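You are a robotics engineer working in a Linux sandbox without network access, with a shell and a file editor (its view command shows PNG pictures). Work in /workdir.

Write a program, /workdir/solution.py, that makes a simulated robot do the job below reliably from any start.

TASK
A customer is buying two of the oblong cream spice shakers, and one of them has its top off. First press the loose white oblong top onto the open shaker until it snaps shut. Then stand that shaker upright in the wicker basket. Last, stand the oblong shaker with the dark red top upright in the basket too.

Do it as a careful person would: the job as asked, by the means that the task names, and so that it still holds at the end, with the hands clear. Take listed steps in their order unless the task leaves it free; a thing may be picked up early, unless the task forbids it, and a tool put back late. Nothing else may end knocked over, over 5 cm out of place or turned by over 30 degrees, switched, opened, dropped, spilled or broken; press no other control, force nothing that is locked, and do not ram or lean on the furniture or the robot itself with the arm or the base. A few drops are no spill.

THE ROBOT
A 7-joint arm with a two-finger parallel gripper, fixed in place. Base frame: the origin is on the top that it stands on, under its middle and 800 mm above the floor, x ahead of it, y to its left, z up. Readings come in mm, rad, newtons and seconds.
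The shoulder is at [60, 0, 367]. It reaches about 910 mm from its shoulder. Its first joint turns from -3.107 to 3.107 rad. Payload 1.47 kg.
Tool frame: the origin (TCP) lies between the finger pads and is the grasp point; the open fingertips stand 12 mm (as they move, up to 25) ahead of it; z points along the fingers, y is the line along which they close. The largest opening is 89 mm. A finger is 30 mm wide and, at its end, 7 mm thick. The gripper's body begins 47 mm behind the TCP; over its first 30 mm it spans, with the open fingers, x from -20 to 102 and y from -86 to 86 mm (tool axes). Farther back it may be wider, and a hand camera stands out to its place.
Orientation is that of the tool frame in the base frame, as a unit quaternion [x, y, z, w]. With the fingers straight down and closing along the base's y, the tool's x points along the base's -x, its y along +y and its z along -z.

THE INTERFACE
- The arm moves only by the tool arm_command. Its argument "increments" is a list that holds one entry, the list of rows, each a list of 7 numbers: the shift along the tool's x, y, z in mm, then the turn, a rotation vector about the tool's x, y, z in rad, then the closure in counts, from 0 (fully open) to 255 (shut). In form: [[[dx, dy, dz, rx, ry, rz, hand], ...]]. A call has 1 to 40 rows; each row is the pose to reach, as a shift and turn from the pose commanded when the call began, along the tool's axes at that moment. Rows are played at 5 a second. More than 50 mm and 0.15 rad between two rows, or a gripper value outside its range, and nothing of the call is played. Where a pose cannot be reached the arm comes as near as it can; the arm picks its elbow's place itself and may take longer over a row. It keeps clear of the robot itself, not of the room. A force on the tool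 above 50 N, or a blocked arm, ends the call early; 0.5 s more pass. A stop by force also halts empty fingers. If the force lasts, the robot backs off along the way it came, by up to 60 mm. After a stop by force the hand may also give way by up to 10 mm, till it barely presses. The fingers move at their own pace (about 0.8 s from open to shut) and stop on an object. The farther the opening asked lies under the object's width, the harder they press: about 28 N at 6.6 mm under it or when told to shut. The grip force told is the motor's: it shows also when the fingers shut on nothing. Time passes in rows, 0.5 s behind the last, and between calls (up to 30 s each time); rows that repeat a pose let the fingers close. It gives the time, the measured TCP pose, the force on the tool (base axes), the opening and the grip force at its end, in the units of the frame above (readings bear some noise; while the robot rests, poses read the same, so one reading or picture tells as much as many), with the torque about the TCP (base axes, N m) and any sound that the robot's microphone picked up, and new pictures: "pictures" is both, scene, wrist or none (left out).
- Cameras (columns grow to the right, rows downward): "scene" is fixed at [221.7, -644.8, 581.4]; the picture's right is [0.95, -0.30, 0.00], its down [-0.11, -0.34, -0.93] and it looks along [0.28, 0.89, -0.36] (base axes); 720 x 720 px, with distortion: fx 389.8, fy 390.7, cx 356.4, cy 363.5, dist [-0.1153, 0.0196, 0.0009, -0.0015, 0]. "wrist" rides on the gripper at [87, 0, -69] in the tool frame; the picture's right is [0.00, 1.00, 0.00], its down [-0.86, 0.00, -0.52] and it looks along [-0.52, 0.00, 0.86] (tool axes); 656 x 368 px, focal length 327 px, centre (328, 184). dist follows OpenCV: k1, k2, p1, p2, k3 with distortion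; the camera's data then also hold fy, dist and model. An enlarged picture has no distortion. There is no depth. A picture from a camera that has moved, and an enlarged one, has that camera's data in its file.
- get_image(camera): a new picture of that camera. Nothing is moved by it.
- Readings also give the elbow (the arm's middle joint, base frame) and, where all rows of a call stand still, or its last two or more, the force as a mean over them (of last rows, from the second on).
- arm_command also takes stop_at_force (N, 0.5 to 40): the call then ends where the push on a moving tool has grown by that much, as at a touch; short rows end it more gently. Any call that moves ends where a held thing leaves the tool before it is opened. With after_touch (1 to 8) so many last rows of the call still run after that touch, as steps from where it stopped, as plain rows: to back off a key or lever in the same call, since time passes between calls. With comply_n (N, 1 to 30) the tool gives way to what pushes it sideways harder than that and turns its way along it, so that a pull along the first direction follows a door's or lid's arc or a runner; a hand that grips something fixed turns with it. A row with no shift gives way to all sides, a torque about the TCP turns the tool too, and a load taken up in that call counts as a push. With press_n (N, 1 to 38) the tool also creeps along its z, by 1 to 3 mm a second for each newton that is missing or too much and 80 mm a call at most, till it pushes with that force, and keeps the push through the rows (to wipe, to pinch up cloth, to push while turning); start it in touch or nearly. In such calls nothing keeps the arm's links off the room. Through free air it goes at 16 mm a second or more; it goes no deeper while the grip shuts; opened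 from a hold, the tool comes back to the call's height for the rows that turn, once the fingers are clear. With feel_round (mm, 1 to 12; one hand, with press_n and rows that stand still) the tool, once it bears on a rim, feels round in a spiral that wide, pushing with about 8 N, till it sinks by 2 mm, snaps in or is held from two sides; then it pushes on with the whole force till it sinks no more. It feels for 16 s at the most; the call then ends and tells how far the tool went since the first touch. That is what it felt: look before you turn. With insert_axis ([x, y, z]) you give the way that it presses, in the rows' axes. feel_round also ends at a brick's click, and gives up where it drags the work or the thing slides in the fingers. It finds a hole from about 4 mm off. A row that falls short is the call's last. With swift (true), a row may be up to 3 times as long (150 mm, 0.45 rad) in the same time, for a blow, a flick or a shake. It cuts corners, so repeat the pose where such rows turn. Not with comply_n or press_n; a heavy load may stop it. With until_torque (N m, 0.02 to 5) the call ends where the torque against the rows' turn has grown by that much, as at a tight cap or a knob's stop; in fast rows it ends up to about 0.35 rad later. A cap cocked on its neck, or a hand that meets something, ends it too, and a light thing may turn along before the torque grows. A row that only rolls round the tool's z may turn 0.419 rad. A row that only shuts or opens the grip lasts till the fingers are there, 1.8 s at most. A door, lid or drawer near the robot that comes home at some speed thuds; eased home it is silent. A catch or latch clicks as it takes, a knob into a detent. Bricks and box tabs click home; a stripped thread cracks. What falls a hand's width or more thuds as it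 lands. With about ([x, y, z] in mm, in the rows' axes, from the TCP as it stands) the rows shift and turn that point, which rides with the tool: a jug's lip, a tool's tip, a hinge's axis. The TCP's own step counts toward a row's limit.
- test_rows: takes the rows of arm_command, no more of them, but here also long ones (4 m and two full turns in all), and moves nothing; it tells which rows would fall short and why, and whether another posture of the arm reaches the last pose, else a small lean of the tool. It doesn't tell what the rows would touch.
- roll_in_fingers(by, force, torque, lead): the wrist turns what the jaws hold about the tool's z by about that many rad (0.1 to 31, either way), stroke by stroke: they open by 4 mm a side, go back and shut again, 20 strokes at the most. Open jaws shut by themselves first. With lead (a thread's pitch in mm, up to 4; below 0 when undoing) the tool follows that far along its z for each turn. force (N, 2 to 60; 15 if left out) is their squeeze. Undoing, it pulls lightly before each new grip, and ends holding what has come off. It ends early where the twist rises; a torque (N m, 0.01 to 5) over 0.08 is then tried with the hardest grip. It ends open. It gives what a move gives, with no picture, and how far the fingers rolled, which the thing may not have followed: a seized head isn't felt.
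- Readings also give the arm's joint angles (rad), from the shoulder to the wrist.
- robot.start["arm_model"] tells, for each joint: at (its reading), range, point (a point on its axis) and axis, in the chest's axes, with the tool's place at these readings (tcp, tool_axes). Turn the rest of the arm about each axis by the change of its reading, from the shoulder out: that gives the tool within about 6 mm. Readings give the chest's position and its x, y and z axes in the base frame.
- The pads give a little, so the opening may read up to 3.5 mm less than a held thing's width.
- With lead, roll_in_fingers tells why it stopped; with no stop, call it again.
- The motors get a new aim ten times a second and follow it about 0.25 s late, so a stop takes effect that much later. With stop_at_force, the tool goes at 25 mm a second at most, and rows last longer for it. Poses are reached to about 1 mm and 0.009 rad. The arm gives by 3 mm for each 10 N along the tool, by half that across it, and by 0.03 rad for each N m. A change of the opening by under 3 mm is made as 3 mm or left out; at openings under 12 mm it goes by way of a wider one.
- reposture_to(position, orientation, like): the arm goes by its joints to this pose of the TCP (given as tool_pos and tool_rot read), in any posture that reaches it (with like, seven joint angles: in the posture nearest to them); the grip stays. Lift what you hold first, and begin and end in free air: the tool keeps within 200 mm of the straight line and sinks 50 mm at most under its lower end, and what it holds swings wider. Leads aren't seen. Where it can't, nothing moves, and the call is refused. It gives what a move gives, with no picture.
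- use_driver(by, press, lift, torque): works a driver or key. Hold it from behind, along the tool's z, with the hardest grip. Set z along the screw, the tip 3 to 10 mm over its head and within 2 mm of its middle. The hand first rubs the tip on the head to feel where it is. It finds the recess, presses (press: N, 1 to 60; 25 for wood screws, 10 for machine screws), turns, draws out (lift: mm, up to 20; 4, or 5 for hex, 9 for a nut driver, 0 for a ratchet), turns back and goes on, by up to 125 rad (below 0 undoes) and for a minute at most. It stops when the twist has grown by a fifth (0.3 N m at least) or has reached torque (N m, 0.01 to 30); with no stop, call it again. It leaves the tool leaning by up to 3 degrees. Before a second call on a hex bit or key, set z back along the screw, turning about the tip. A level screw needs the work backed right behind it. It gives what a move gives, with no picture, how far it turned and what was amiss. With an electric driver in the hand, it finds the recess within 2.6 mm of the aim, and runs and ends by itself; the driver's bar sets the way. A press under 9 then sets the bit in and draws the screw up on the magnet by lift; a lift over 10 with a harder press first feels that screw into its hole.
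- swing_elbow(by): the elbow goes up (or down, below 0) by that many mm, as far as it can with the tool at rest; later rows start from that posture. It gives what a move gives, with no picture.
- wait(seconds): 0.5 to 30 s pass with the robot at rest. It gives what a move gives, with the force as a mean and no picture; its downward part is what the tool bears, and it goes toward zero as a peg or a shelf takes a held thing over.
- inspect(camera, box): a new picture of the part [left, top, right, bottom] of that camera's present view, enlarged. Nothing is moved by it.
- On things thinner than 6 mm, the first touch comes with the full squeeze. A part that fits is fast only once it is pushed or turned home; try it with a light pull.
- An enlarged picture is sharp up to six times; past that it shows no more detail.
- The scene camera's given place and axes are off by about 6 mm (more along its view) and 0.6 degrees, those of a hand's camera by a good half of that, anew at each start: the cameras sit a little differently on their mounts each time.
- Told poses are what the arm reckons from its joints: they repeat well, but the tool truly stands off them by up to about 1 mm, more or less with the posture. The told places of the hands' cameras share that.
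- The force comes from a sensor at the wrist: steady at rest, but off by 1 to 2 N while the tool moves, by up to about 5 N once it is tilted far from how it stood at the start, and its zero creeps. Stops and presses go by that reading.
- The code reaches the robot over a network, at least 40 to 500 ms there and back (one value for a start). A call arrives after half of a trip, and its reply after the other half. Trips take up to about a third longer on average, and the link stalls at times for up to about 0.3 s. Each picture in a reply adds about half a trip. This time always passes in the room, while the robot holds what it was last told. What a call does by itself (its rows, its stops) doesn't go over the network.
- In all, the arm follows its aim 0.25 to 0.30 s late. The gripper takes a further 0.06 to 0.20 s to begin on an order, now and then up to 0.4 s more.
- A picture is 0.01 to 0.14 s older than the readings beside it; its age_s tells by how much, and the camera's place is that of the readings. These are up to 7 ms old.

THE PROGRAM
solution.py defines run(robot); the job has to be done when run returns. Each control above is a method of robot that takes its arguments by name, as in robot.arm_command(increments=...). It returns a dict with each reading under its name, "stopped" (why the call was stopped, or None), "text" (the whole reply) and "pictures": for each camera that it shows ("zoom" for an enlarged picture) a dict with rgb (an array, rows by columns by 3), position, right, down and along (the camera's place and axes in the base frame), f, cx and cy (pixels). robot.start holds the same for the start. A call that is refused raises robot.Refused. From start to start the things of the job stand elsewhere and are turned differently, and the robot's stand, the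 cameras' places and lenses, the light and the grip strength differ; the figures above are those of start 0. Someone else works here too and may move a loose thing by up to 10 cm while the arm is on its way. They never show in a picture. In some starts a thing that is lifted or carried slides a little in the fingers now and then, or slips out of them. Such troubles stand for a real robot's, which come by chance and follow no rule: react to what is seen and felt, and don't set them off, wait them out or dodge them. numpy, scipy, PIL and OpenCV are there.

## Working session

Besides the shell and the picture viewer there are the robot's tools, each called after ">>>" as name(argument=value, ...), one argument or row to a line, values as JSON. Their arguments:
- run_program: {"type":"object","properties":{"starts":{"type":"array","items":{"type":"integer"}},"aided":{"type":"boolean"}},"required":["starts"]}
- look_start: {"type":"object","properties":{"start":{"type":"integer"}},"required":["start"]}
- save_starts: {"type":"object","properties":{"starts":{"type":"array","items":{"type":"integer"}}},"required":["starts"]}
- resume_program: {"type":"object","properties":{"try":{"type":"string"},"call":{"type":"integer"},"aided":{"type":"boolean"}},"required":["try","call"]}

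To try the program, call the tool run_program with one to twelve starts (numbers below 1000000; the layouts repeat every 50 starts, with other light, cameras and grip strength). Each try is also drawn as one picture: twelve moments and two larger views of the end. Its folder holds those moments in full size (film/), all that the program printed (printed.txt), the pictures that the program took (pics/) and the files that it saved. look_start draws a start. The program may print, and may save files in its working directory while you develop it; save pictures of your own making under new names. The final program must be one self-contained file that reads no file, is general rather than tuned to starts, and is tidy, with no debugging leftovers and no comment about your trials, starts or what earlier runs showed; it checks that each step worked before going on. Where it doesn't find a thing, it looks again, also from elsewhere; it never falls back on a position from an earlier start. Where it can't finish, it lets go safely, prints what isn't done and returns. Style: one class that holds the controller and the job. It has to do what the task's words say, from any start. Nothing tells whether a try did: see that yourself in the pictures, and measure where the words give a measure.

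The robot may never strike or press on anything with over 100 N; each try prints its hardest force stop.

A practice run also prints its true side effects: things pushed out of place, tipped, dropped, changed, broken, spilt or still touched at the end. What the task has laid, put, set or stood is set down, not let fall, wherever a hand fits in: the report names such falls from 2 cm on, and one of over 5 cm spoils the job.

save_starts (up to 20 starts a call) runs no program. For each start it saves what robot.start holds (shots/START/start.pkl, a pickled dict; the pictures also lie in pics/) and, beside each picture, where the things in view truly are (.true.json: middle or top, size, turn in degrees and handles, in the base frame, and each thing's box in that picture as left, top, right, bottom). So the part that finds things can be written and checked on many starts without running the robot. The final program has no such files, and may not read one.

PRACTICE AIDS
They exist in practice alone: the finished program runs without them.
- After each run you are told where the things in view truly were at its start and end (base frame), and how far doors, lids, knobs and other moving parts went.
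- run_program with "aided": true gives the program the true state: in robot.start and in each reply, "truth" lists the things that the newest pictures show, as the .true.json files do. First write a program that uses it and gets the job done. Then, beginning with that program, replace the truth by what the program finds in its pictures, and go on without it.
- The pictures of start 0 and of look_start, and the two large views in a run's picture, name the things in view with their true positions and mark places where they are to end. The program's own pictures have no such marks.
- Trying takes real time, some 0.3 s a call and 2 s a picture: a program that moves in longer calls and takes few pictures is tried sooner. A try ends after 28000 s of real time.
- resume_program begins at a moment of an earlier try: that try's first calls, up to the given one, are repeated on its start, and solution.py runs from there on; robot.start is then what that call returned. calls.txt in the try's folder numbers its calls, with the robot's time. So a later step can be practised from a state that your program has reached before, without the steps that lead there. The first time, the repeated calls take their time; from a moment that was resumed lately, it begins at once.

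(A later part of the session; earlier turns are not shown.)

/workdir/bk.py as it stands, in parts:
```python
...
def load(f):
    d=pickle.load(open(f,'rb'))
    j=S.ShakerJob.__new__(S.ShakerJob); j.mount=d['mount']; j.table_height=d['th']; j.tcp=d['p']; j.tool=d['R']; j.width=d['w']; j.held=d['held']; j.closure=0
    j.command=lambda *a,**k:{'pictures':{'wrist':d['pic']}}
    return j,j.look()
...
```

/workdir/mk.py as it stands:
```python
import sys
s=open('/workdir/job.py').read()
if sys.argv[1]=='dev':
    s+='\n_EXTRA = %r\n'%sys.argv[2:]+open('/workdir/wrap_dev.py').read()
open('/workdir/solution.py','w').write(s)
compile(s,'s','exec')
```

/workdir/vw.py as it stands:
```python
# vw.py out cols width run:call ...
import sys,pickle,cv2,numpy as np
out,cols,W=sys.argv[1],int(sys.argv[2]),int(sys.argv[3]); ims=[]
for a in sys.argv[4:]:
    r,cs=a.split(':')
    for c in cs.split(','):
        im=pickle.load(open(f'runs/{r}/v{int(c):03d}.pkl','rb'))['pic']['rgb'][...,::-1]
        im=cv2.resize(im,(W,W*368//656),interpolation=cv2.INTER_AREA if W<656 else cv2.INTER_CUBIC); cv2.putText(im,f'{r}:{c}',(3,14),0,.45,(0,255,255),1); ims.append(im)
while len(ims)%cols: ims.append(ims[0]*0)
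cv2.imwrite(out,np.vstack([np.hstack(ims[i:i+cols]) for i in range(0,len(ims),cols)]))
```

```bash
cd /workdir && ls runs/051_start46 runs/051_start46/film | head -40 && head -5 runs/051_start46/calls.txt | cut -c1-250; for s in 40 41 42 43 44 45 46 47 48 49; do echo "== $s"; grep -iE "heard|snap|thud|left the tool|blocked|refus" runs/051_start$s/calls.txt | cut -c1-220; done
```

```text
runs/051_start46:
calls.txt
film
film.png
pics
printed.txt
solution.py

runs/051_start46/film:
00_0s.png
01_27s.png
02_47s.png
03_71s.png
04_99s.png
05_128s.png
06_153s.png
07_193s.png
08_229s.png
09_285s.png
10_342s.png
11_406s.png
1 1.0 s arm_command
2 4.7 s reposture_to
3 6.7 s arm_command
4 7.5 s arm_command
5 8.5 s arm_command
== 40
== 41
== 42
== 43
== 44
== 45
== 46
== 47
== 48
== 49
```

View /workdir/runs/051_start46/film.png

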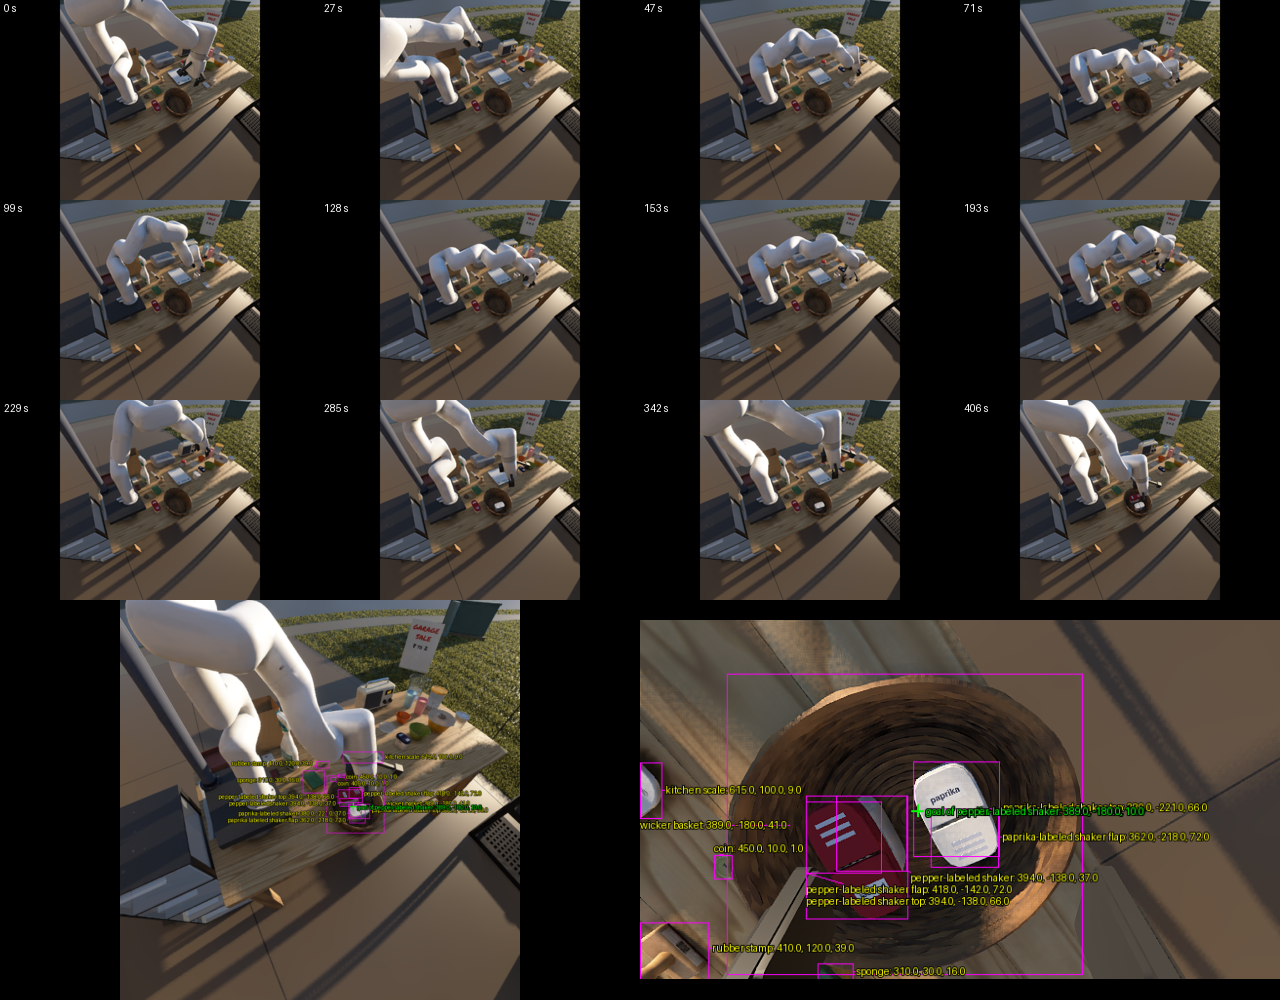

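View /workdir/runs/051_start41/film.png

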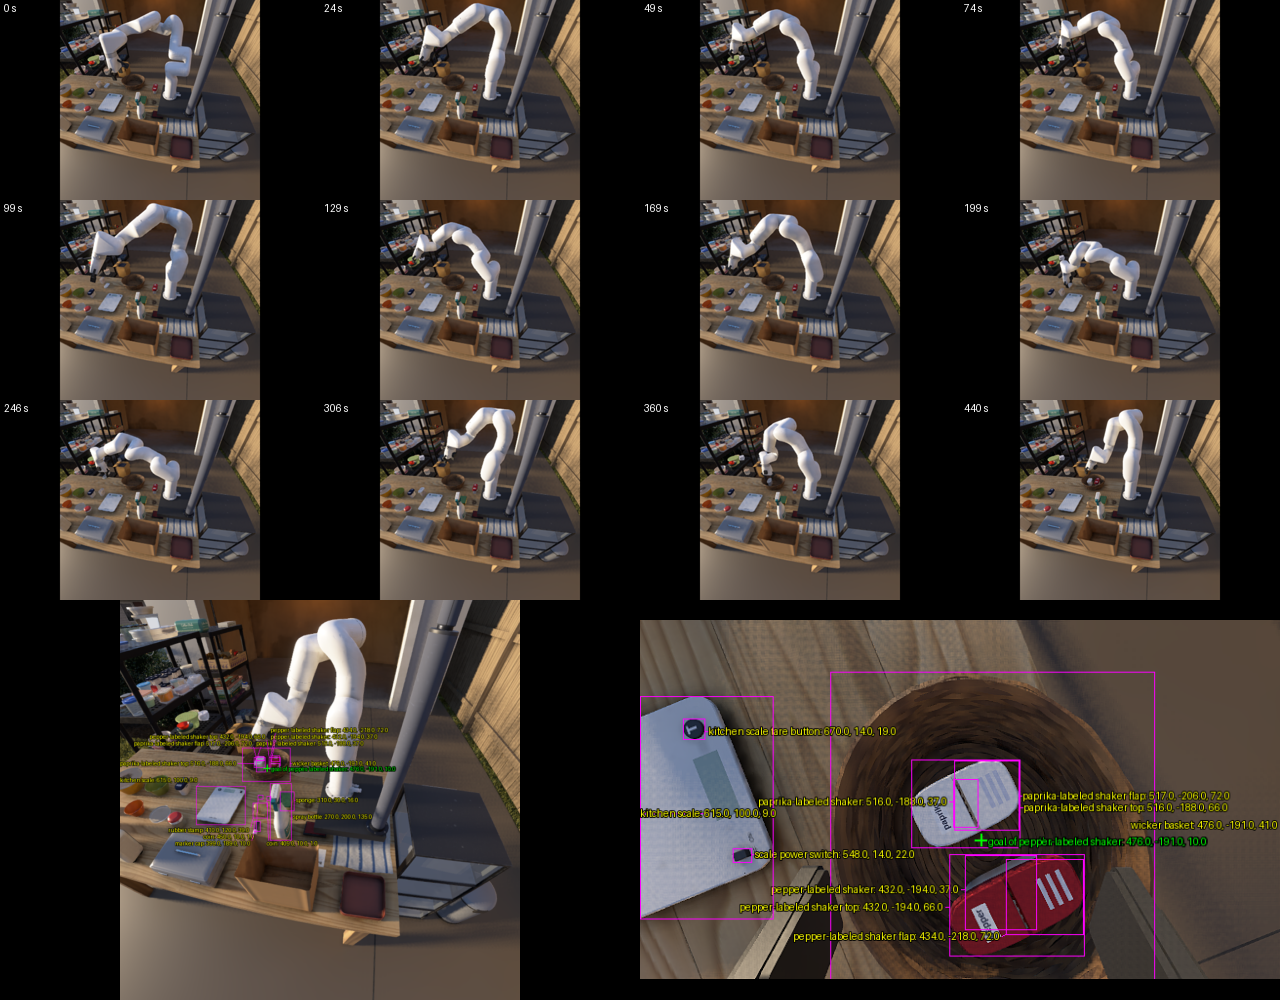

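```bash
cd /workdir && ls runs/051_start41/pics | grep png | tr '\n' ' '; echo; ls runs/051_start49/pics | grep png | tr '\n' ' '; echo;  ls runs/051_start46/pics | grep png | tr '\n' ' '; echo; grep -v arm_command runs/051_start46/calls.txt; python3 - <<'E'
import glob,cv2,numpy as np
ims=[]
for s in range(40,50):
    f=sorted(glob.glob(f'runs/051_start{s}/pics/*wrist.png'))[-1]
    im=cv2.resize(cv2.imread(f),(410,230)); cv2.putText(im,str(s),(5,25),0,0.8,(0,255,255),2); ims.append(im)
ims+= [np.zeros_like(ims[0])]*2
cv2.imwrite('ends.png',np.vstack([np.hstack(ims[i:i+3]) for i in range(0,12,3)]))
E
```

```text
000_scene.png 000_wrist.png 006_wrist.png 009_wrist.png 011_wrist.png 014_wrist.png 017_wrist.png 019_wrist.png 022_wrist.png 024_wrist.png 027_wrist.png 031_wrist.png 033_wrist.png 038_wrist.png 042_wrist.png 047_wrist.png 049_wrist.png 052_wrist.png 056_wrist.png 058_wrist.png 061_wrist.png 063_wrist.png 066_wrist.png 068_wrist.png 072_wrist.png 074_wrist.png 078_wrist.png 082_wrist.png 085_wrist.png 102_wrist.png 106_wrist.png 110_wrist.png 113_wrist.png 134_wrist.png 137_wrist.png 143_wrist.png 147_wrist.png 167_wrist.png 183_wrist.png 201_wrist.png 204_wrist.png 207_wrist.png 215_wrist.png 219_wrist.png 225_wrist.png 235_wrist.png 238_wrist.png 241_wrist.png 245_wrist.png 248_wrist.png 251_wrist.png 254_wrist.png 260_wrist.png 270_wrist.png 273_wrist.png 276_wrist.png 279_wrist.png 
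000_scene.png 000_wrist.png 006_wrist.png 008_wrist.png 011_wrist.png 014_wrist.png 016_wrist.png 019_wrist.png 021_wrist.png 024_wrist.png 026_wrist.png 030_wrist.png 032_wrist.png 037_wrist.png 041_wrist.png 046_wrist.png 048_wrist.png 051_wrist.png 053_wrist.png 056_wrist.png 058_wrist.png 061_wrist.png 064_wrist.png 066_wrist.png 070_wrist.png 073_wrist.png 077_wrist.png 081_wrist.png 085_wrist.png 103_wrist.png 107_wrist.png 110_wrist.png 112_wrist.png 131_wrist.png 134_wrist.png 138_wrist.png 141_wrist.png 153_wrist.png 169_wrist.png 187_wrist.png 191_wrist.png 194_wrist.png 197_wrist.png 201_wrist.png 206_wrist.png 216_wrist.png 219_wrist.png 223_wrist.png 226_wrist.png 229_wrist.png 233_wrist.png 236_wrist.png 241_wrist.png 251_wrist.png 254_wrist.png 258_wrist.png 261_wrist.png 
000_scene.png 000_wrist.png 006_wrist.png 008_wrist.png 011_wrist.png 013_wrist.png 016_wrist.png 018_wrist.png 021_wrist.png 023_wrist.png 026_wrist.png 030_wrist.png 032_wrist.png 037_wrist.png 041_wrist.png 045_wrist.png 067_wrist.png 071_wrist.png 075_wrist.png 078_wrist.png 095_wrist.png 099_wrist.png 105_wrist.png 109_wrist.png 128_wrist.png 139_wrist.png 158_wrist.png 162_wrist.png 165_wrist.png 171_wrist.png 174_wrist.png 181_wrist.png 191_wrist.png 194_wrist.png 197_wrist.png 201_wrist.png 204_wrist.png 210_wrist.png 212_wrist.png 217_wrist.png 219_wrist.png 222_wrist.png 224_wrist.png 226_wrist.png 228_wrist.png 230_wrist.png 234_wrist.png 237_wrist.png 240_wrist.png 243_wrist.png 248_wrist.png 253_wrist.png 265_wrist.png 268_wrist.png 271_wrist.png 275_wrist.png 
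2 4.7 s reposture_to
181 310.4 s reposture_to
225 389.3 s reposture_to
```

View /workdir/ends.png

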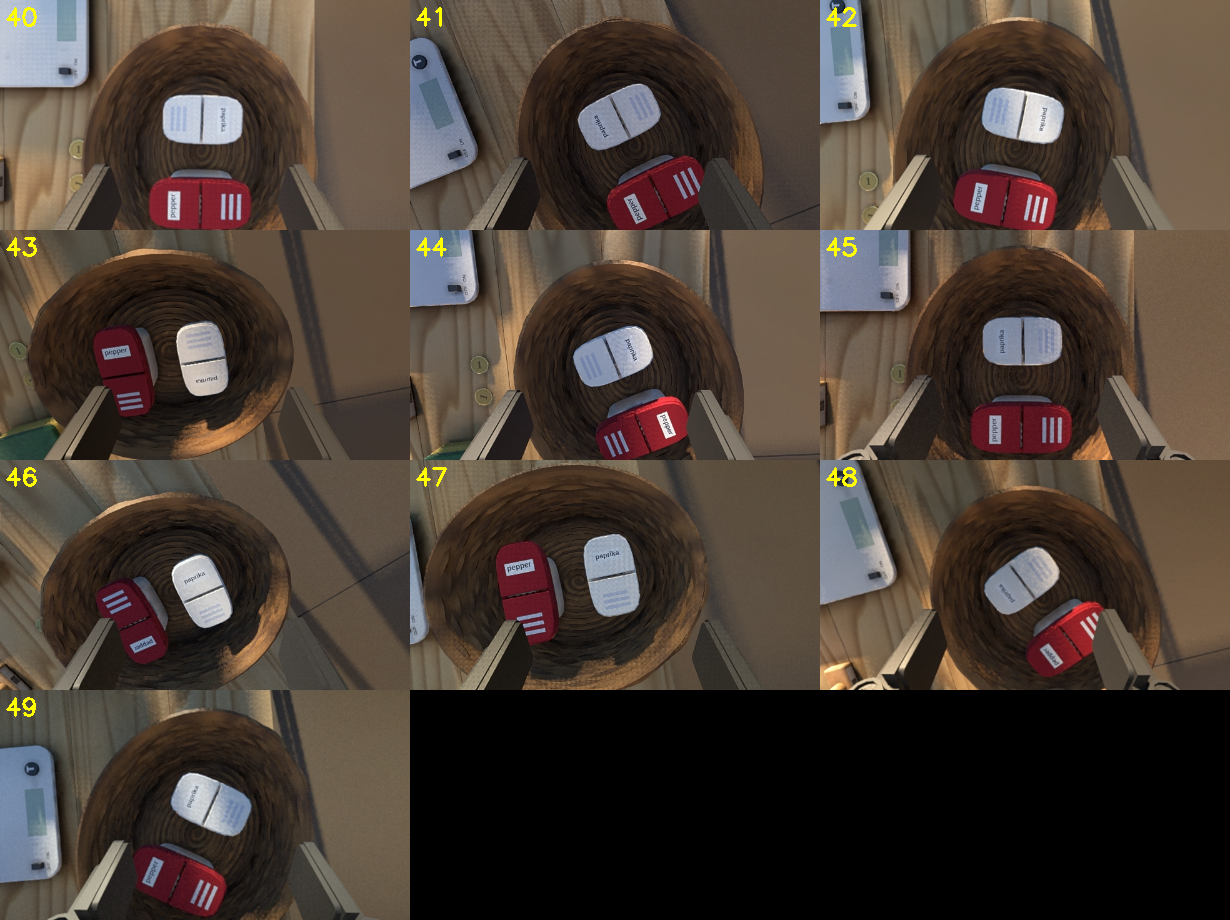

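```bash
cd /workdir && python3 - <<'E'
import glob,cv2,json,numpy as np
rows=[]
for s,ns in ((41,('033','042','074')),(49,('032','041','073')),(46,('197','201','204'))):
    r=[]
    for n in ns:
        f=f'runs/051_start{s}/pics/{n}_wrist.png'
        j=json.load(open(f.replace('.png','.json')))
        print(s,n,{k:j[k] for k in j if k in('position','along','time')} or j.keys())
        im=cv2.resize(cv2.imread(f),(492,276)); cv2.putText(im,f'{s}:{n}',(5,25),0,0.8,(0,255,255),2); r.append(im)
    rows.append(np.hstack(r))
cv2.imwrite('tr.png',np.vstack(rows))
E
sed -n 165,184p runs/051_start46/calls.txt
```

```text
41 033 {'position': [872.2, -108.7, 265.9], 'along': [0.0002, 0.003, -1.0]}
41 042 {'position': [867.0, -108.7, 230.3], 'along': [0.028, -0.002, -0.9996]}
41 074 {'position': [873.1, -185.2, 265.4], 'along': [0.0038, -0.0025, -1.0]}
49 032 {'position': [857.3, 101.6, 264.6], 'along': [-0.0006, -0.0043, -1.0]}
49 041 {'position': [864.4, 102.1, 231.9], 'along': [-0.0617, 0.0076, -0.9981]}
49 073 {'position': [833.4, 175.0, 265.4], 'along': [0.0011, -0.0017, -1.0]}
46 197 {'position': [480.2, -231.4, 399.9], 'along': [-0.2243, 0.1219, -0.9669]}
46 201 {'position': [337.1, -225.1, 264.6], 'along': [-0.3941, 0.3107, -0.865]}
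46 204 {'position': [480.2, -231.3, 400.4], 'along': [-0.2233, 0.128, -0.9663]}
165 284.4 s arm_command
166 285.4 s arm_command
167 287.1 s arm_command
168 288.5 s arm_command
169 289.5 s arm_command
170 290.8 s arm_command
171 292.6 s arm_command
172 293.6 s arm_command
173 296.8 s arm_command
174 298.2 s arm_command
175 299.8 s arm_command
176 302.9 s arm_command
177 303.9 s arm_command
178 306.0 s arm_command
179 307.0 s arm_command
180 307.9 s arm_command
181 310.4 s reposture_to
182 312.8 s arm_command
183 313.7 s arm_command
184 314.8 s arm_command
```

View /workdir/tr.png

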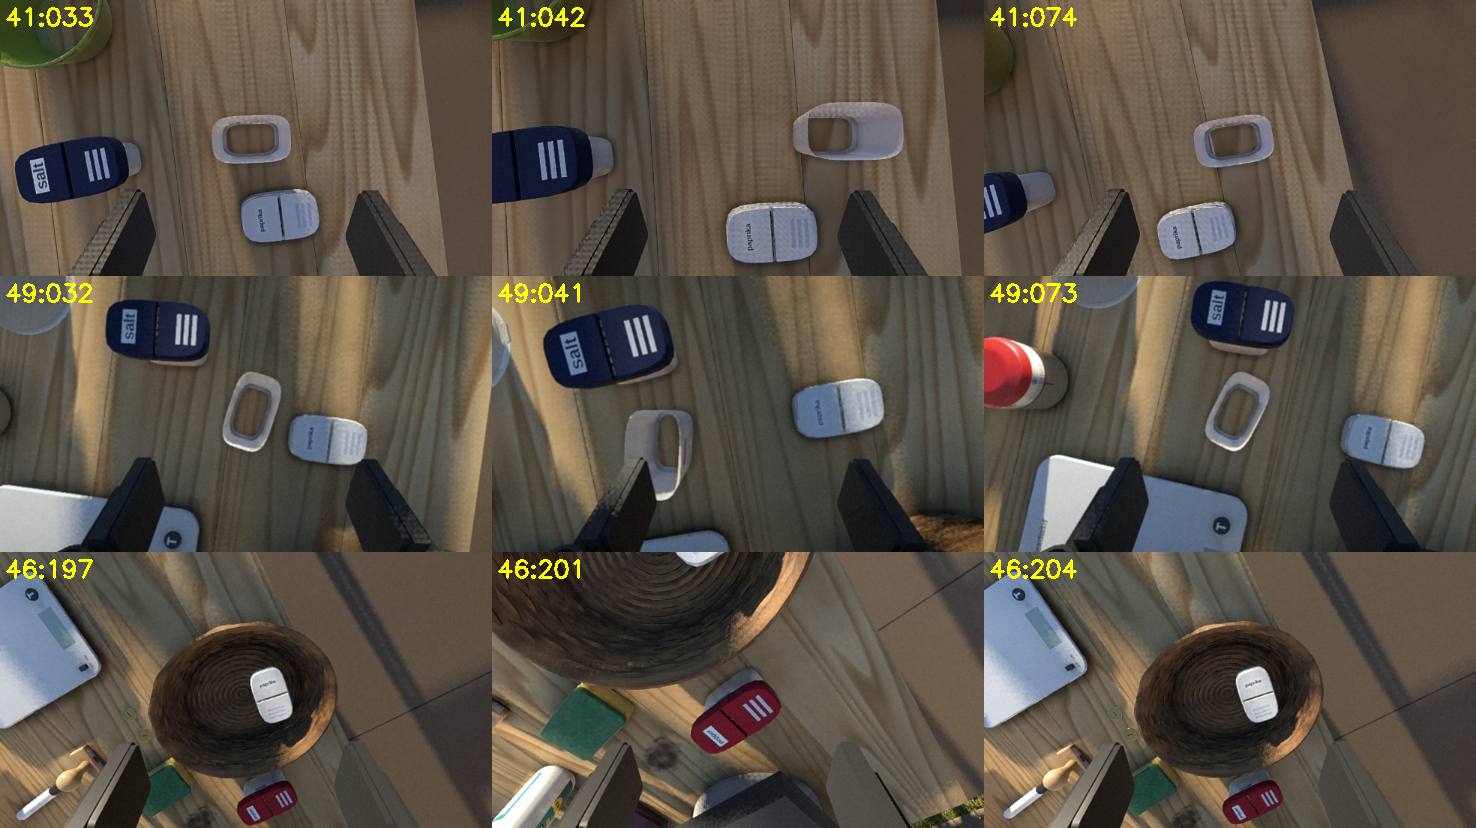

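```bash
cd /workdir && cp solution.py final_v1.py && python3 mk.py dev && cat lg.sh
```

```text
#!/bin/bash
# lg.sh run [from] [to] : condensed log
cut -c1-${W:-200} runs/$1/log.txt | grep -v "376.0 " | awk -v a=${2:-0} -v b=${3:-99999} '$1>=a && $1<=b' | grep -v "${X:-truth}"
```

>>> run_program(
  starts=[46,146,246],
  aided=false,
)

```text
start 46: the program ran to its end; ended at 352 s after 208 calls; force stops 0; side effects: none; picture: runs/052_start46/film.png
truly, at the start (base frame, mm): paprika-labeled shaker middle [871.0, -128.0, 30.0], turned -89.0 degrees; wicker basket middle [389.0, -180.0, 41.0], turned 80.0 degrees; pepper-labeled shaker middle [220.0, -130.0, 30.0], turned -90.0 degrees; pepper-labeled shaker flap middle [220.0, -154.0, 65.0], turned to -0.0 degrees (shut 0.0, open 120.0); pepper-labeled shaker top middle [220.0, -130.0, 59.0], turned -90.0 degrees; coin middle [405.0, 10.0, 1.0], turned -20.0 degrees; coin middle [450.0, 10.0, 1.0], turned -90.0 degrees; scale power switch middle [548.0, 14.0, 22.0], slid to 0.0 (shut 0.0, open 8.0); sponge middle [310.0, 30.0, 16.0]
truly, at the end (base frame, mm): paprika-labeled shaker middle [379.0, -222.0, 37.0], turned 171.0 degrees; wicker basket middle [389.0, -180.0, 41.0], turned 80.0 degrees; pepper-labeled shaker middle [395.0, -138.0, 37.0], turned -10.0 degrees; paprika-labeled shaker flap middle [360.0, -219.0, 72.0], turned to -0.0 degrees (shut 0.0, open 120.0); paprika-labeled shaker top middle [379.0, -222.0, 66.0], turned 171.0 degrees; pepper-labeled shaker flap middle [418.0, -142.0, 72.0], turned to -0.0 degrees (shut 0.0, open 120.0); pepper-labeled shaker top middle [395.0, -138.0, 66.0], turned -10.0 degrees; coin middle [405.0, 10.0, 1.0], turned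 -20.0 degrees; coin middle [450.0, 10.0, 1.0], turned -90.0 degrees; sponge middle [310.0, 30.0, 16.0]; rubber stamp middle [410.0, 120.0, 39.0], turned 0.0 degrees; kitchen scale middle [615.0, 100.0, 9.0], turned 0.0 degrees
truly, parts that move: pepper-labeled shaker flap turns from 0 (shut) to 120 (open) degrees: -0 at the start, -0 to -0 on the way, -0 at the end; scale power switch slides from 0 (shut) to 8 (open) mm: 0 at the start, 0 to 0 on the way, 0 at the end; spray bottle trigger turns from 0 (shut) to 20 (open) degrees: -0 at the start, -0 to -0 on the way, -0 at the end; kitchen scale tare button slides from 0 (shut) to 2 (open) mm: -0 at the start, -0 to -0 on the way, -0 at the end; paprika-labeled shaker flap turns from 0 (shut) to 120 (open) degrees: -0 at the start, -0 to -0 on the way, -0 at the end; salt-labeled shaker flap turns from 0 (shut) to 120 (open) degrees: -0 at the start, -0 to -0 on the way, -0 at the end; dial turns from 0 (shut) to 355 (open) degrees: 0 at the start, 0 to 0 on the way, 0 at the end; cash box key turns from 0 (shut) to 90 (open) degrees: 0 at the start, 0 to 0 on the way, 0 at the end
Done.
calls 208 time 352.0

start 146: the program ran to its end; ended at 680 s after 343 calls; force stops 0; side effects: none; picture: runs/052_start146/film.png
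truly, at the start (base frame, mm): paprika-labeled shaker middle [871.0, -128.0, 30.0], turned -89.0 degrees; wicker basket middle [389.0, -180.0, 41.0], turned 80.0 degrees; pepper-labeled shaker middle [220.0, -130.0, 30.0], turned -90.0 degrees; sponge middle [310.0, 30.0, 16.0]; coin middle [405.0, 10.0, 1.0], turned -20.0 degrees; rubber stamp middle [410.0, 120.0, 39.0], turned 0.0 degrees; pepper-labeled shaker top middle [220.0, -130.0, 59.0], turned -90.0 degrees; spray bottle middle [270.0, 200.0, 135.0], turned -80.0 degrees; coin middle [450.0, 10.0, 1.0], turned -90.0 degrees; pepper-labeled shaker flap middle [220.0, -154.0, 65.0], turned to -0.0 degrees (shut 0.0, open 120.0); scale power switch middle [548.0, 14.0, 22.0], slid to 0.0 (shut 0.0, open 8.0); marker cap middle [399.0, 189.0, 10.0], turned 8.0 degrees; kitchen scale middle [615.0, 100.0, 9.0], turned 0.0 degrees; marker pen middle [392.0, 240.0, 9.0], turned 8.0 degrees; kitchen scale tare button middle [670.0, 14.0, 19.0], slid to -0.0 (shut 0.0, open 2.0)
truly, at the end (base frame, mm): paprika-labeled shaker middle [934.0, -206.0, 30.0], turned -87.0 degrees; wicker basket middle [389.0, -180.0, 41.0], turned 80.0 degrees; pepper-labeled shaker middle [220.0, -130.0, 30.0], turned -90.0 degrees; pepper-labeled shaker flap middle [220.0, -154.0, 65.0], turned to -0.0 degrees (shut 0.0, open 120.0); pepper-labeled shaker top middle [220.0, -130.0, 59.0], turned -90.0 degrees; coin middle [405.0, 10.0, 1.0], turned -20.0 degrees; coin middle [450.0, 10.0, 1.0], turned -90.0 degrees; scale power switch middle [548.0, 14.0, 22.0], slid to 0.0 (shut 0.0, open 8.0); sponge middle [310.0, 30.0, 16.0]; rubber stamp middle [410.0, 120.0, 39.0], turned 0.0 degrees; kitchen scale tare button middle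 [670.0, 14.0, 19.0], slid to -0.0 (shut 0.0, open 2.0)
truly, parts that move: pepper-labeled shaker flap turns from 0 (shut) to 120 (open) degrees: -0 at the start, -0 to -0 on the way, -0 at the end; scale power switch slides from 0 (shut) to 8 (open) mm: 0 at the start, 0 to 0 on the way, 0 at the end; kitchen scale tare button slides from 0 (shut) to 2 (open) mm: -0 at the start, -0 to -0 on the way, -0 at the end; paprika-labeled shaker flap turns from 0 (shut) to 120 (open) degrees: -0 at the start, -0 to -0 on the way, -0 at the end; salt-labeled shaker flap turns from 0 (shut) to 120 (open) degrees: -0 at the start, -0 to -0 on the way, -0 at the end; dial turns from 0 (shut) to 355 (open) degrees: 0 at the start, 0 to 0 on the way, 0 at the end; spray bottle trigger turns from 0 (shut) to 20 (open) degrees: -0 at the start, -0 to -0 on the way, -0 at the end; cash box key turns from 0 (shut) to 90 (open) degrees: 0 at the start, 0 to 0 on the way, 0 at the end
Trouble: the open shaker is not where it was
Trouble: the open shaker is out of reach
Trouble: the open shaker is out of reach
Trouble: the open shaker is out of reach
Trouble: the open shaker is out of reach
Trouble: the open shaker is out of reach
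Trouble: the open shaker is out of reach
Trouble: the open shaker is out of reach
Trouble: the open shaker is out of reach
Trouble: the open shaker is out of reach
Trouble: the open shaker is out of reach
Trouble: the open shaker is out of reach
Not done: press the white top onto the open shaker; stand the white-topped shaker in the basket; stand the red-topped shaker in the basket; see that the white-topped shaker still stands there
calls 343 time 680.0

start 246: the program ran to its end; ended at 422 s after 237 calls; force stops 0; side effects: none; picture: runs/052_start246/film.png
truly, at the start (base frame, mm): paprika-labeled shaker middle [871.0, -128.0, 30.0], turned -89.0 degrees; wicker basket middle [389.0, -180.0, 41.0], turned 80.0 degrees; pepper-labeled shaker middle [220.0, -130.0, 30.0], turned -90.0 degrees; rubber stamp middle [410.0, 120.0, 39.0], turned 0.0 degrees; spray bottle middle [270.0, 200.0, 135.0], turned -80.0 degrees; scale power switch middle [548.0, 14.0, 22.0], slid to 0.0 (shut 0.0, open 8.0); coin middle [450.0, 10.0, 1.0], turned -90.0 degrees; coin middle [405.0, 10.0, 1.0], turned -20.0 degrees; sponge middle [310.0, 30.0, 16.0]; marker cap middle [399.0, 189.0, 10.0], turned 8.0 degrees; kitchen scale middle [615.0, 100.0, 9.0], turned 0.0 degrees; pepper-labeled shaker top middle [220.0, -130.0, 59.0], turned -90.0 degrees; pepper-labeled shaker flap middle [220.0, -154.0, 65.0], turned to -0.0 degrees (shut 0.0, open 120.0); kitchen scale tare button middle [670.0, 14.0, 19.0], slid to -0.0 (shut 0.0, open 2.0); marker pen middle [392.0, 240.0, 9.0], turned 8.0 degrees; cash box key middle [580.0, 307.0, 37.0], turned to 0.0 degrees (shut 0.0, open 90.0)
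truly, at the end (base frame, mm): paprika-labeled shaker middle [380.0, -221.0, 37.0], turned -12.0 degrees; wicker basket middle [389.0, -180.0, 41.0], turned 80.0 degrees; pepper-labeled shaker middle [397.0, -138.0, 37.0], turned -11.0 degrees; paprika-labeled shaker flap middle [362.0, -218.0, 72.0], turned to -0.0 degrees (shut 0.0, open 120.0); paprika-labeled shaker top middle [380.0, -221.0, 66.0], turned 168.0 degrees; pepper-labeled shaker flap middle [420.0, -143.0, 72.0], turned to -0.0 degrees (shut 0.0, open 120.0); pepper-labeled shaker top middle [397.0, -138.0, 66.0], turned -11.0 degrees; coin middle [450.0, 10.0, 1.0], turned -90.0 degrees; sponge middle [310.0, 30.0, 16.0]; rubber stamp middle [410.0, 120.0, 39.0], turned 0.0 degrees; kitchen scale tare button middle [670.0, 14.0, 19.0], slid to -0.0 (shut 0.0, open 2.0); kitchen scale middle [615.0, 100.0, 9.0], turned 0.0 degrees
truly, parts that move: scale power switch slides from 0 (shut) to 8 (open) mm: 0 at the start, 0 to 0 on the way, 0 at the end; pepper-labeled shaker flap turns from 0 (shut) to 120 (open) degrees: -0 at the start, -0 to -0 on the way, -0 at the end; kitchen scale tare button slides from 0 (shut) to 2 (open) mm: -0 at the start, -0 to -0 on the way, -0 at the end; cash box key turns from 0 (shut) to 90 (open) degrees: 0 at the start, 0 to 0 on the way, 0 at the end; paprika-labeled shaker flap turns from 0 (shut) to 120 (open) degrees: -0 at the start, -0 to -0 on the way, -0 at the end; salt-labeled shaker flap turns from 0 (shut) to 120 (open) degrees: -0 at the start, -0 to -0 on the way, -0 at the end; dial turns from 0 (shut) to 355 (open) degrees: 0 at the start, 0 to 0 on the way, 0 at the end; spray bottle trigger turns from 0 (shut) to 20 (open) degrees: -0 at the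 start, -0 to -0 on the way, -0 at the end
Trouble: the arm fell short of its goal
Done.
calls 237 time 422.1
```

```bash
cd /workdir && grep -n -i "trouble\|raise\|short" runs/052_start246/log.txt | cut -c1-200 | head; echo; W=230 ./lg.sh 052_start146 24 75 | head -70
```

```text
138: 175  313.2       SHORT [219.3, -128.0, 210.8] [-1.29, -1.082, 0.74, 3.032, 0.698, 1.168, 0.367] rm can: row 4 (row 4: the arm would meet the robot's body; short by 33.0 mm and 0.0 rad)
139: 175  313.2     !! travel RuntimeError('the arm fell short of its goal')
140: 175  313.2   !! pick RuntimeError('the arm fell short of its goal')
141: 175  313.2 !! stand_in_basket RuntimeError('the arm fell short of its goal')

  24   47.3     fit top [789.3 -127.1 0.00 1.57] -> [790.1 -127.5 0.00 1.58] 90.3deg q=0.96
  24   47.3   locate open
  24   47.3     travel [832.2 -119.3 160.9 -0.15 0.55]
  26   50.0     fit open [870.3 -125.2 0.00 1.60] -> [870.8 -125.6 0.00 1.60] 91.5deg q=0.99
  26   50.0   shaker_may_stay
  26   50.0    = shaker_may_stay False cpu 1.5
  26   50.0   bring_near open
  26   50.0     pick open
  26   50.0       locate basket
  26   50.0         travel [423.6 -200.8 309.3 -0.50 0.29]
  29   57.5         fit basket [386.6 -180.3 0.00 1.43] -> [386.4 -179.7 0.00 1.39] 79.8deg q=0.89
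  29   57.5       travel [828.9 -126.7 124.8 0.03 0.57]
  32   66.3       fit open [870.8 -125.6 0.00 1.60] -> [870.8 -119.1 0.00 1.58] 90.8deg q=0.16
  32   66.3     !! pick RuntimeError('the open shaker is not where it was')
  32   66.3   !! bring_near RuntimeError('the open shaker is not where it was')
  32   66.3 !! close_shaker RuntimeError('the open shaker is not where it was')
  32   66.3 let_go
  33   68.2 survey
  53  101.6  things {'basket': '[387.0 -181.0 0.00 1.42]', 'red': '[218.6 -131.0 0.00 1.57]', 'open': '[934.5 -203.4 0.00 1.61]', 'top': '[790.1 -127.8 0.00 1.57]'} {shift=[3.90 -0.70 1.30], turn=[-0.00 0.00 -0.01], zoom=1.00, kno
  53  101.6 close_shaker
  53  101.6   locate top
  53  101.6     travel [752.0 -121.2 160.9 -0.17 0.55]
  56  113.2     fit top [790.1 -127.8 0.00 1.57] -> [789.8 -127.5 0.00 1.57] 90.1deg q=0.98
  56  113.2   locate open
  56  113.2     travel [876.6 -189.9 156.8 -0.23 0.68]
  59  118.7     fit open [934.5 -203.4 0.00 1.61] -> [934.3 -203.2 0.00 1.63] 93.5deg q=0.98
  59  118.7   shaker_may_stay
  59  118.7    = shaker_may_stay False cpu 1.3
  59  118.7   bring_near open
  59  118.7     pick open
  59  118.7       locate basket
  59  118.7         travel [424.0 -201.5 309.3 -0.51 0.29]
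  62  126.5         fit basket [387.0 -181.0 0.00 1.42] -> [386.4 -179.6 0.00 1.39] 79.8deg q=0.88
  62  126.5     !! pick RuntimeError('the open shaker is out of reach')
  62  126.5   !! bring_near RuntimeError('the open shaker is out of reach')
  62  126.5 !! close_shaker RuntimeError('the open shaker is out of reach')
  62  126.5 let_go
  62  126.5 survey
```

```bash
cd /workdir && cat wrap_dev.py; ls; ls runs/052_start146 runs/052_start146/pics | head -60
```

```text
# ================= dev wrapper
import time as _time, pickle as _pickle, traceback as _tb
_LOG = open('log.txt', 'w')
_N = {'calls': 0, 'depth': 0, 't': 0.0, 'truth': {}, 'last': None}
_NAMES = {'paprika-labeled shaker': 'SH', 'paprika-labeled shaker top': 'TOP', 'pepper-labeled shaker top': 'RED', 'wicker basket': 'BK'}
def _fmt(v):
    if isinstance(v, np.ndarray) and v.size < 12 or isinstance(v, list) and len(v) < 8 and all(np.isscalar(x) for x in v):
        return '[' + ' '.join(f'{x:.2f}' if abs(x) < 7 else f'{x:.1f}' for x in np.ravel(v)) + ']'
    if isinstance(v, Record):
        return '{' + ', '.join(f'{k}={_fmt(x)}' for k, x in vars(v).items() if k not in ('picture', 'cues', 'tool', 'axes', 'centre', 'eye', 'f', 'tcp')) + '}'
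    if isinstance(v, (float, np.floating)): return f'{v:.2f}'
    if isinstance(v, tuple): return '(' + ', '.join(map(_fmt, v)) + ')'
    if isinstance(v, (str, int, bool, np.bool_)) or v is None: return str(v)
    return '<%s>' % type(v).__name__
def _log(*a):
    print(f"{_N['calls']:4d} {_N['t']:6.1f} " + '  ' * _N['depth'] + ' '.join(map(str, a)), file=_LOG); _LOG.flush()
def _truth(reply):
    out = []
    for t in reply.get('truth') or []:
        if isinstance(t, dict) and t.get('name') in _NAMES and 'centre' in t:
            out.append(f"{_NAMES[t['name']]}={t['centre']} {t.get('yaw')}deg" + (f" tilt{t['tilt']}" if t.get('tilt') else ''))
    return '; '.join(out)
class _Robot:
    def __init__(self, robot): self._r = robot; self.start = robot.start; self.Refused = robot.Refused
    def __getattr__(self, name):
        def call(**kw):
            try:
                r = getattr(self._r, name)(**kw)
            except self.Refused as e:
                _N['calls'] += 1
                _log('REFUSED', name, e); raise
            _N['calls'] += 1; _N['t'] = r.get('time', _N['t']); _N['last'] = r
            heard = [l for l in r['text'].splitlines() if l.startswith('heard')]
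            opts = {k: v for k, v in kw.items() if k not in ('increments', 'position', 'orientation', 'like', 'pictures')}
            if r['stopped'] or heard or opts or name != 'arm_command' or np.abs(r['ft_force']).max() > 8:
                _log('*', name if name != 'arm_command' else '', opts or '', 'tcp', r['tool_pos'], 'F', r['ft_force'], 'w', r['gripper_width'], (r['stopped'] or '')[:90], *heard)
            for l in r['text'].splitlines():
                if l.startswith('out of reach'): _log('SHORT', r['tool_pos'], r['joint angles'], l[40:170])
            _t = np.array(r['tool_pos']) - 247 * Rotation.from_quat(r['tool_rot']).as_matrix()[:, 2]
            _a = (np.array(r['elbow']) - SHOULDER) @ spin(bearing(_t))[:, 1]
            if abs(_a) > 80 and r['elbow'][2] < 480: _log('ELBOW%d/%d' % (_a, r['elbow'][2]), r['joint angles'])
            if r.get('pictures') and r.get('truth'): _log('  truth', _truth(r))
            return r
        return call
def _wrap(cls, name):
    f = getattr(cls, name)
    def g(self, *a, **k):
        _log(name, *map(_fmt, a)); _N['depth'] += 1; t0 = _time.process_time()
        try:
            r = f(self, *a, **k)
        except Exception as e:
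            _N['depth'] -= 1; _log('!!', name, repr(e)); raise
        _N['depth'] -= 1
        if r is not None: _log(' =', name, _fmt(r), f'cpu {_time.process_time() - t0:.1f}' if _time.process_time() - t0 > 1 else '')
        if name in ('travel', 'unwind') and abs(self.joints[2]) > 0.8: _log(' q', _fmt(np.array(self.joints)))
        if name == 'feel_table': _log(' table_height %.2f' % self.table_height)
        if name == 'survey':
            _log(' things', {k: _fmt(v) for k, v in self.things.items()}, _fmt(self.mount))
            _pickle.dump({k: v for k, v in vars(self).items() if k != 'robot'}, open('state%d.pkl' % _N['calls'], 'wb'))
        return r
    setattr(cls, name, g)
for _n in ('turn_top_over roll_to survey close_shaker shaker_may_stay bring_near take_top seat_top aim_top press_top stand_in_basket site_in_basket pick put_down '
           'let_go choose_site locate unwind travel feel_table').split() + _EXTRA:
    if hasattr(ShakerJob, _n): _wrap(ShakerJob, _n)
_look = ShakerJob.look
def _l(self, *a, **k):
    v = _look(self, *a, **k)
    _pickle.dump(dict(pic=v.picture, p=v.tcp, R=v.tool, w=self.width, held=self.held, mount=self.mount, th=self.table_height, truth=_N['last'].get('truth'), q=self.joints), open('v%03d.pkl' % _N['calls'], 'wb'))
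    return v
ShakerJob.look = _l
_fit = fit
def fit(kind, views, pose, *a, **k):
    r = _fit(kind, views, pose, *a, **k)
    if len(views) < 3 and (not a or a[0] != (6, 4, 2.5)): _log('fit', kind, _fmt(np.array(pose)), '->', _fmt(r[0]), f'{np.degrees(r[0][3]):.1f}deg q={r[1]:.2f}')
    return r
def run(robot):
    try:
        ShakerJob(_Robot(robot)).run()
    except Exception:
        _log(_tb.format_exc()); print(_tb.format_exc()[-600:])
    print('calls', _N['calls'], 'time', _N['t'])
acc.py
ana.py
bk.py
bk2.py
cal.pkl
cal2.py
cmp2.py
dat.py
drop_dev.py
e1.py
e2.py
e3.py
e4.py
e5.py
e6.py
ed.py
elb.py
ends.png
final_v1.py
fing.py
h1.py
job.py
job_v1.py
job_v10.py
job_v2.py
job_v3.py
job_v4.py
job_v5.py
job_v6.py
job_v7.py
job_v8.py
job_v9.py
job_z5.py
lg.sh
lib0.py
lib1.py
master_v0.py
mk.py
mont.py
off.py
pads.py
pics
probe.py
reach.py
runs
sheet.py
shots
slip.py
slip2.py
sm.py
solution.py
start0
survey.py
sv.py
t1.py
t2.py
t3.py
tr.png
truecal.py
truecal2.py
u1.py
v1.py
v10.py
v11.py
v12.py
v13.py
v2.py
v3.py
v4.py
v5.py
v6.py
v7.py
v8.py
v9.py
view
vis.py
vw.py
wrap_dev.py
runs/052_start146:
calls.txt
film
film.png
log.txt
pics
printed.txt
solution.py
state109.pkl
state137.pkl
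state165.pkl
state193.pkl
state21.pkl
state220.pkl
state248.pkl
state276.pkl
state305.pkl
state333.pkl
state53.pkl
state81.pkl
v005.pkl
v007.pkl
v009.pkl
v011.pkl
v013.pkl
v015.pkl
v017.pkl
v019.pkl
v021.pkl
v024.pkl
v026.pkl
v029.pkl
v032.pkl
v036.pkl
v038.pkl
v040.pkl
v042.pkl
v044.pkl
v047.pkl
v049.pkl
v051.pkl
v053.pkl
v056.pkl
v059.pkl
v062.pkl
v065.pkl
v067.pkl
v069.pkl
v071.pkl
v073.pkl
v075.pkl
v077.pkl
v079.pkl
v081.pkl
v084.pkl
v087.pkl
v090.pkl
v093.pkl
v095.pkl
v097.pkl
```

```bash
cd /workdir && W=220 ./lg.sh 052_start246 160 237 | head -75
```

```text
 161  291.9     fit basket [387.4 -179.5 0.00 1.37] -> [387.3 -179.4 0.00 1.38] 78.8deg q=0.90
 161  291.9   locate white
 161  291.9     travel [384.3 -224.3 181.3 -0.61 0.29]
 164  295.9     fit white [379.0 -220.7 7.0 -0.20] -> [379.8 -221.1 7.0 -0.20] -11.4deg q=0.97
 164  295.9 stand_in_basket red
 164  295.9   locate basket
 164  295.9     travel [424.4 -199.7 309.3 -0.50 0.29]
 167  299.8     fit basket [387.3 -179.4 0.00 1.38] -> [387.3 -179.3 0.00 1.38] 78.8deg q=0.90
 167  299.8   locate red
 167  299.8     travel [271.9 -171.2 193.8 -0.68 0.03]
 170  304.1     fit red [220.2 -129.4 0.00 1.57] -> [219.9 -129.0 0.00 1.57] 89.8deg q=0.98
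 170  304.1   pick red
 170  304.1     locate basket
 170  304.1       travel [424.4 -199.6 309.3 -0.50 0.29]
 173  308.4       fit basket [387.3 -179.3 0.00 1.38] -> [387.3 -179.5 0.00 1.37] 78.6deg q=0.90
 173  308.4     travel [219.9 -129.0 145.1 -1.57 0.00]
 175  313.2       SHORT [219.3, -128.0, 210.8] [-1.29, -1.082, 0.74, 3.032, 0.698, 1.168, 0.367] rm can: row 4 (row 4: the arm would meet the robot's body; short by 33.0 mm and 0.0 rad)
 175  313.2     !! travel RuntimeError('the arm fell short of its goal')
 175  313.2   !! pick RuntimeError('the arm fell short of its goal')
 175  313.2 !! stand_in_basket RuntimeError('the arm fell short of its goal')
 175  313.2 let_go
 175  313.2 survey
 179  321.2    q [-1.83 -0.73 1.26 2.20 1.09 0.86 -0.73]
 180  322.3     unwind -0.35
 182  325.9       * reposture_to  tcp [483.3, -152.9, 399.7] F [0.3, -0.2, 0.2] w 88.8 
 197  350.7  things {'basket': '[387.6 -180.1 0.00 1.41]', 'red': '[220.7 -129.4 0.00 1.57]', 'white': '[380.4 -220.7 7.0 2.94]'} {shift=[-0.80 -1.90 3.10], turn=[-0.00 0.00 0.01], zoom=1.00, known=True}
 197  350.7 stand_in_basket red
 197  350.7   locate basket
 197  350.7     travel [424.7 -200.5 309.3 -0.50 0.29]
 200  361.9     fit basket [387.6 -180.1 0.00 1.41] -> [387.2 -179.8 0.00 1.37] 78.3deg q=0.90
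 200  361.9   locate red
 200  361.9     travel [272.4 -171.1 193.8 -0.68 0.03]
 203  366.1     fit red [220.7 -129.4 0.00 1.57] -> [220.0 -129.5 0.00 1.57] 89.7deg q=0.98
 203  366.1   pick red
 203  366.1     locate basket
 203  366.1       travel [424.3 -200.2 309.3 -0.50 0.29]
 206  370.2       fit basket [387.2 -179.8 0.00 1.37] -> [387.1 -180.0 0.00 1.38] 78.8deg q=0.90
 206  370.2     travel [220.0 -129.5 145.1 -1.58 0.00]
 209  376.4     fit red [220.0 -129.5 0.00 1.57] -> [219.8 -129.5 0.00 1.57] 89.8deg q=0.97
 212  380.9     fit red [219.8 -129.5 0.00 1.57] -> [219.9 -129.4 0.00 1.57] 89.8deg q=0.98
 213  383.3     *  {'stop_at_force': 6} tcp [220.2, -128.7, 70.8] F [0.3, 0.1, 0.2] w 70.8 
 215  386.0    = pick {kind=red, pose=[220.0 -129.5 70.1 -1.58 0.00], lean=0.00, width=47.00, yaw=0, opening=71.00, offset=[-0.57 0.31 70.1], square=True, cost=0.04} 
 215  386.0   site_in_basket
 215  386.0     travel [395.9 -138.6 172.1 -0.20 0.00]
 217  391.4      q [0.45 -0.08 -0.86 2.62 -0.12 0.58 -0.10]
 218  392.6     fit basket [387.1 -180.0 0.00 1.38] -> [386.0 -180.7 0.00 1.39] 79.6deg q=0.58
 218  392.6    = site_in_basket {place=[395.2 -138.8 7.0], pose=[395.9 -138.6 77.1 -0.20 0.00], enclosed=True} 
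 218  392.6   put_down {place=[395.2 -138.8 7.0], pose=[395.9 -138.6 77.1 -0.20 0.00], enclosed=True}
 219  396.8     *  {'stop_at_force': 4} tcp [395.6, -138.9, 90.3] F [0.1, -0.3, -0.4] w 47.2 
 220  399.3     *  {'stop_at_force': 3} tcp [395.7, -138.8, 76.6] F [0.3, -0.5, -0.2] w 47.2 stopped in row 9: the force on the tool changed by as much as was asked; the commanded pos
 224  405.5   locate basket
 224  405.5     travel [424.1 -200.4 309.3 -0.50 0.29]
 227  409.7     fit basket [387.1 -180.0 0.00 1.38] -> [387.0 -179.9 0.00 1.38] 79.0deg q=0.89
 227  409.7   locate red
 227  409.7     travel [426.3 -151.6 190.4 -0.39 0.16]
 229  412.3      q [0.48 -0.13 -0.90 2.63 -0.23 0.45 0.17]
 230  413.4     fit red [395.2 -138.8 7.0 -0.20] -> [395.6 -138.1 7.0 -0.19] -10.9deg q=0.90
 230  413.4 stand_in_basket white
 230  413.4   locate basket
 230  413.4     travel [424.1 -200.3 309.3 -0.50 0.29]
 233  417.2     fit basket [387.0 -179.9 0.00 1.38] -> [387.2 -180.0 0.00 1.37] 78.8deg q=0.90
 233  417.2   locate white
 233  417.2     travel [385.7 -224.4 181.3 -0.60 0.29]
 235  419.9      q [0.32 -0.15 -1.01 2.73 -0.46 0.23 0.33]
 236  421.1     fit white [380.4 -220.7 7.0 2.94] -> [379.9 -221.3 7.0 2.94] 168.3deg q=0.98
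 236  421.1 let_go
```

```bash
cd /workdir && python3 vw.py m146.png 3 500 052_start146:26,32,59 2>&1 | tail -2; cat reach.py | head -40; grep -l "robot's body" runs/0[3-5]*/log.txt
```

```text
from sheet import *
from lib0 import tool_frame
S=np.array([60,0,367.])
def wd(p,R):
    z=R[:,2]; v=p-247*z-S; a=v@z
    return np.hypot(a,np.linalg.norm(v-a*z)-76)
for s in range(40):
    d,T=load(s); t=T['paprika-labeled shaker']; c=np.array(t['centre'],float); 
    rad=np.degrees(np.arctan2(c[1],c[0]-60)); rel=(t['yaw']-rad+90)%180-90
    out=[]
    for h in (rel, rel-90*np.sign(rel)):
        best=None
        for L in range(0,61,5):
            R=tool_frame(np.radians(rad+h),np.radians(L))
            p=np.array([c[0],c[1],42.])-12*R[:,2]
            w=wd(p,R)
            if best is None or w<best[1]: best=(L,w)
            if w<640: best=(L,w); break
        out.append(f'h {h:5.0f} lean {best[0]:3d} wd {best[1]:.0f}')
    print(s,f'd {np.hypot(c[0]-60,c[1]):.0f}',' | '.join(out))
runs/052_start246/log.txt
```

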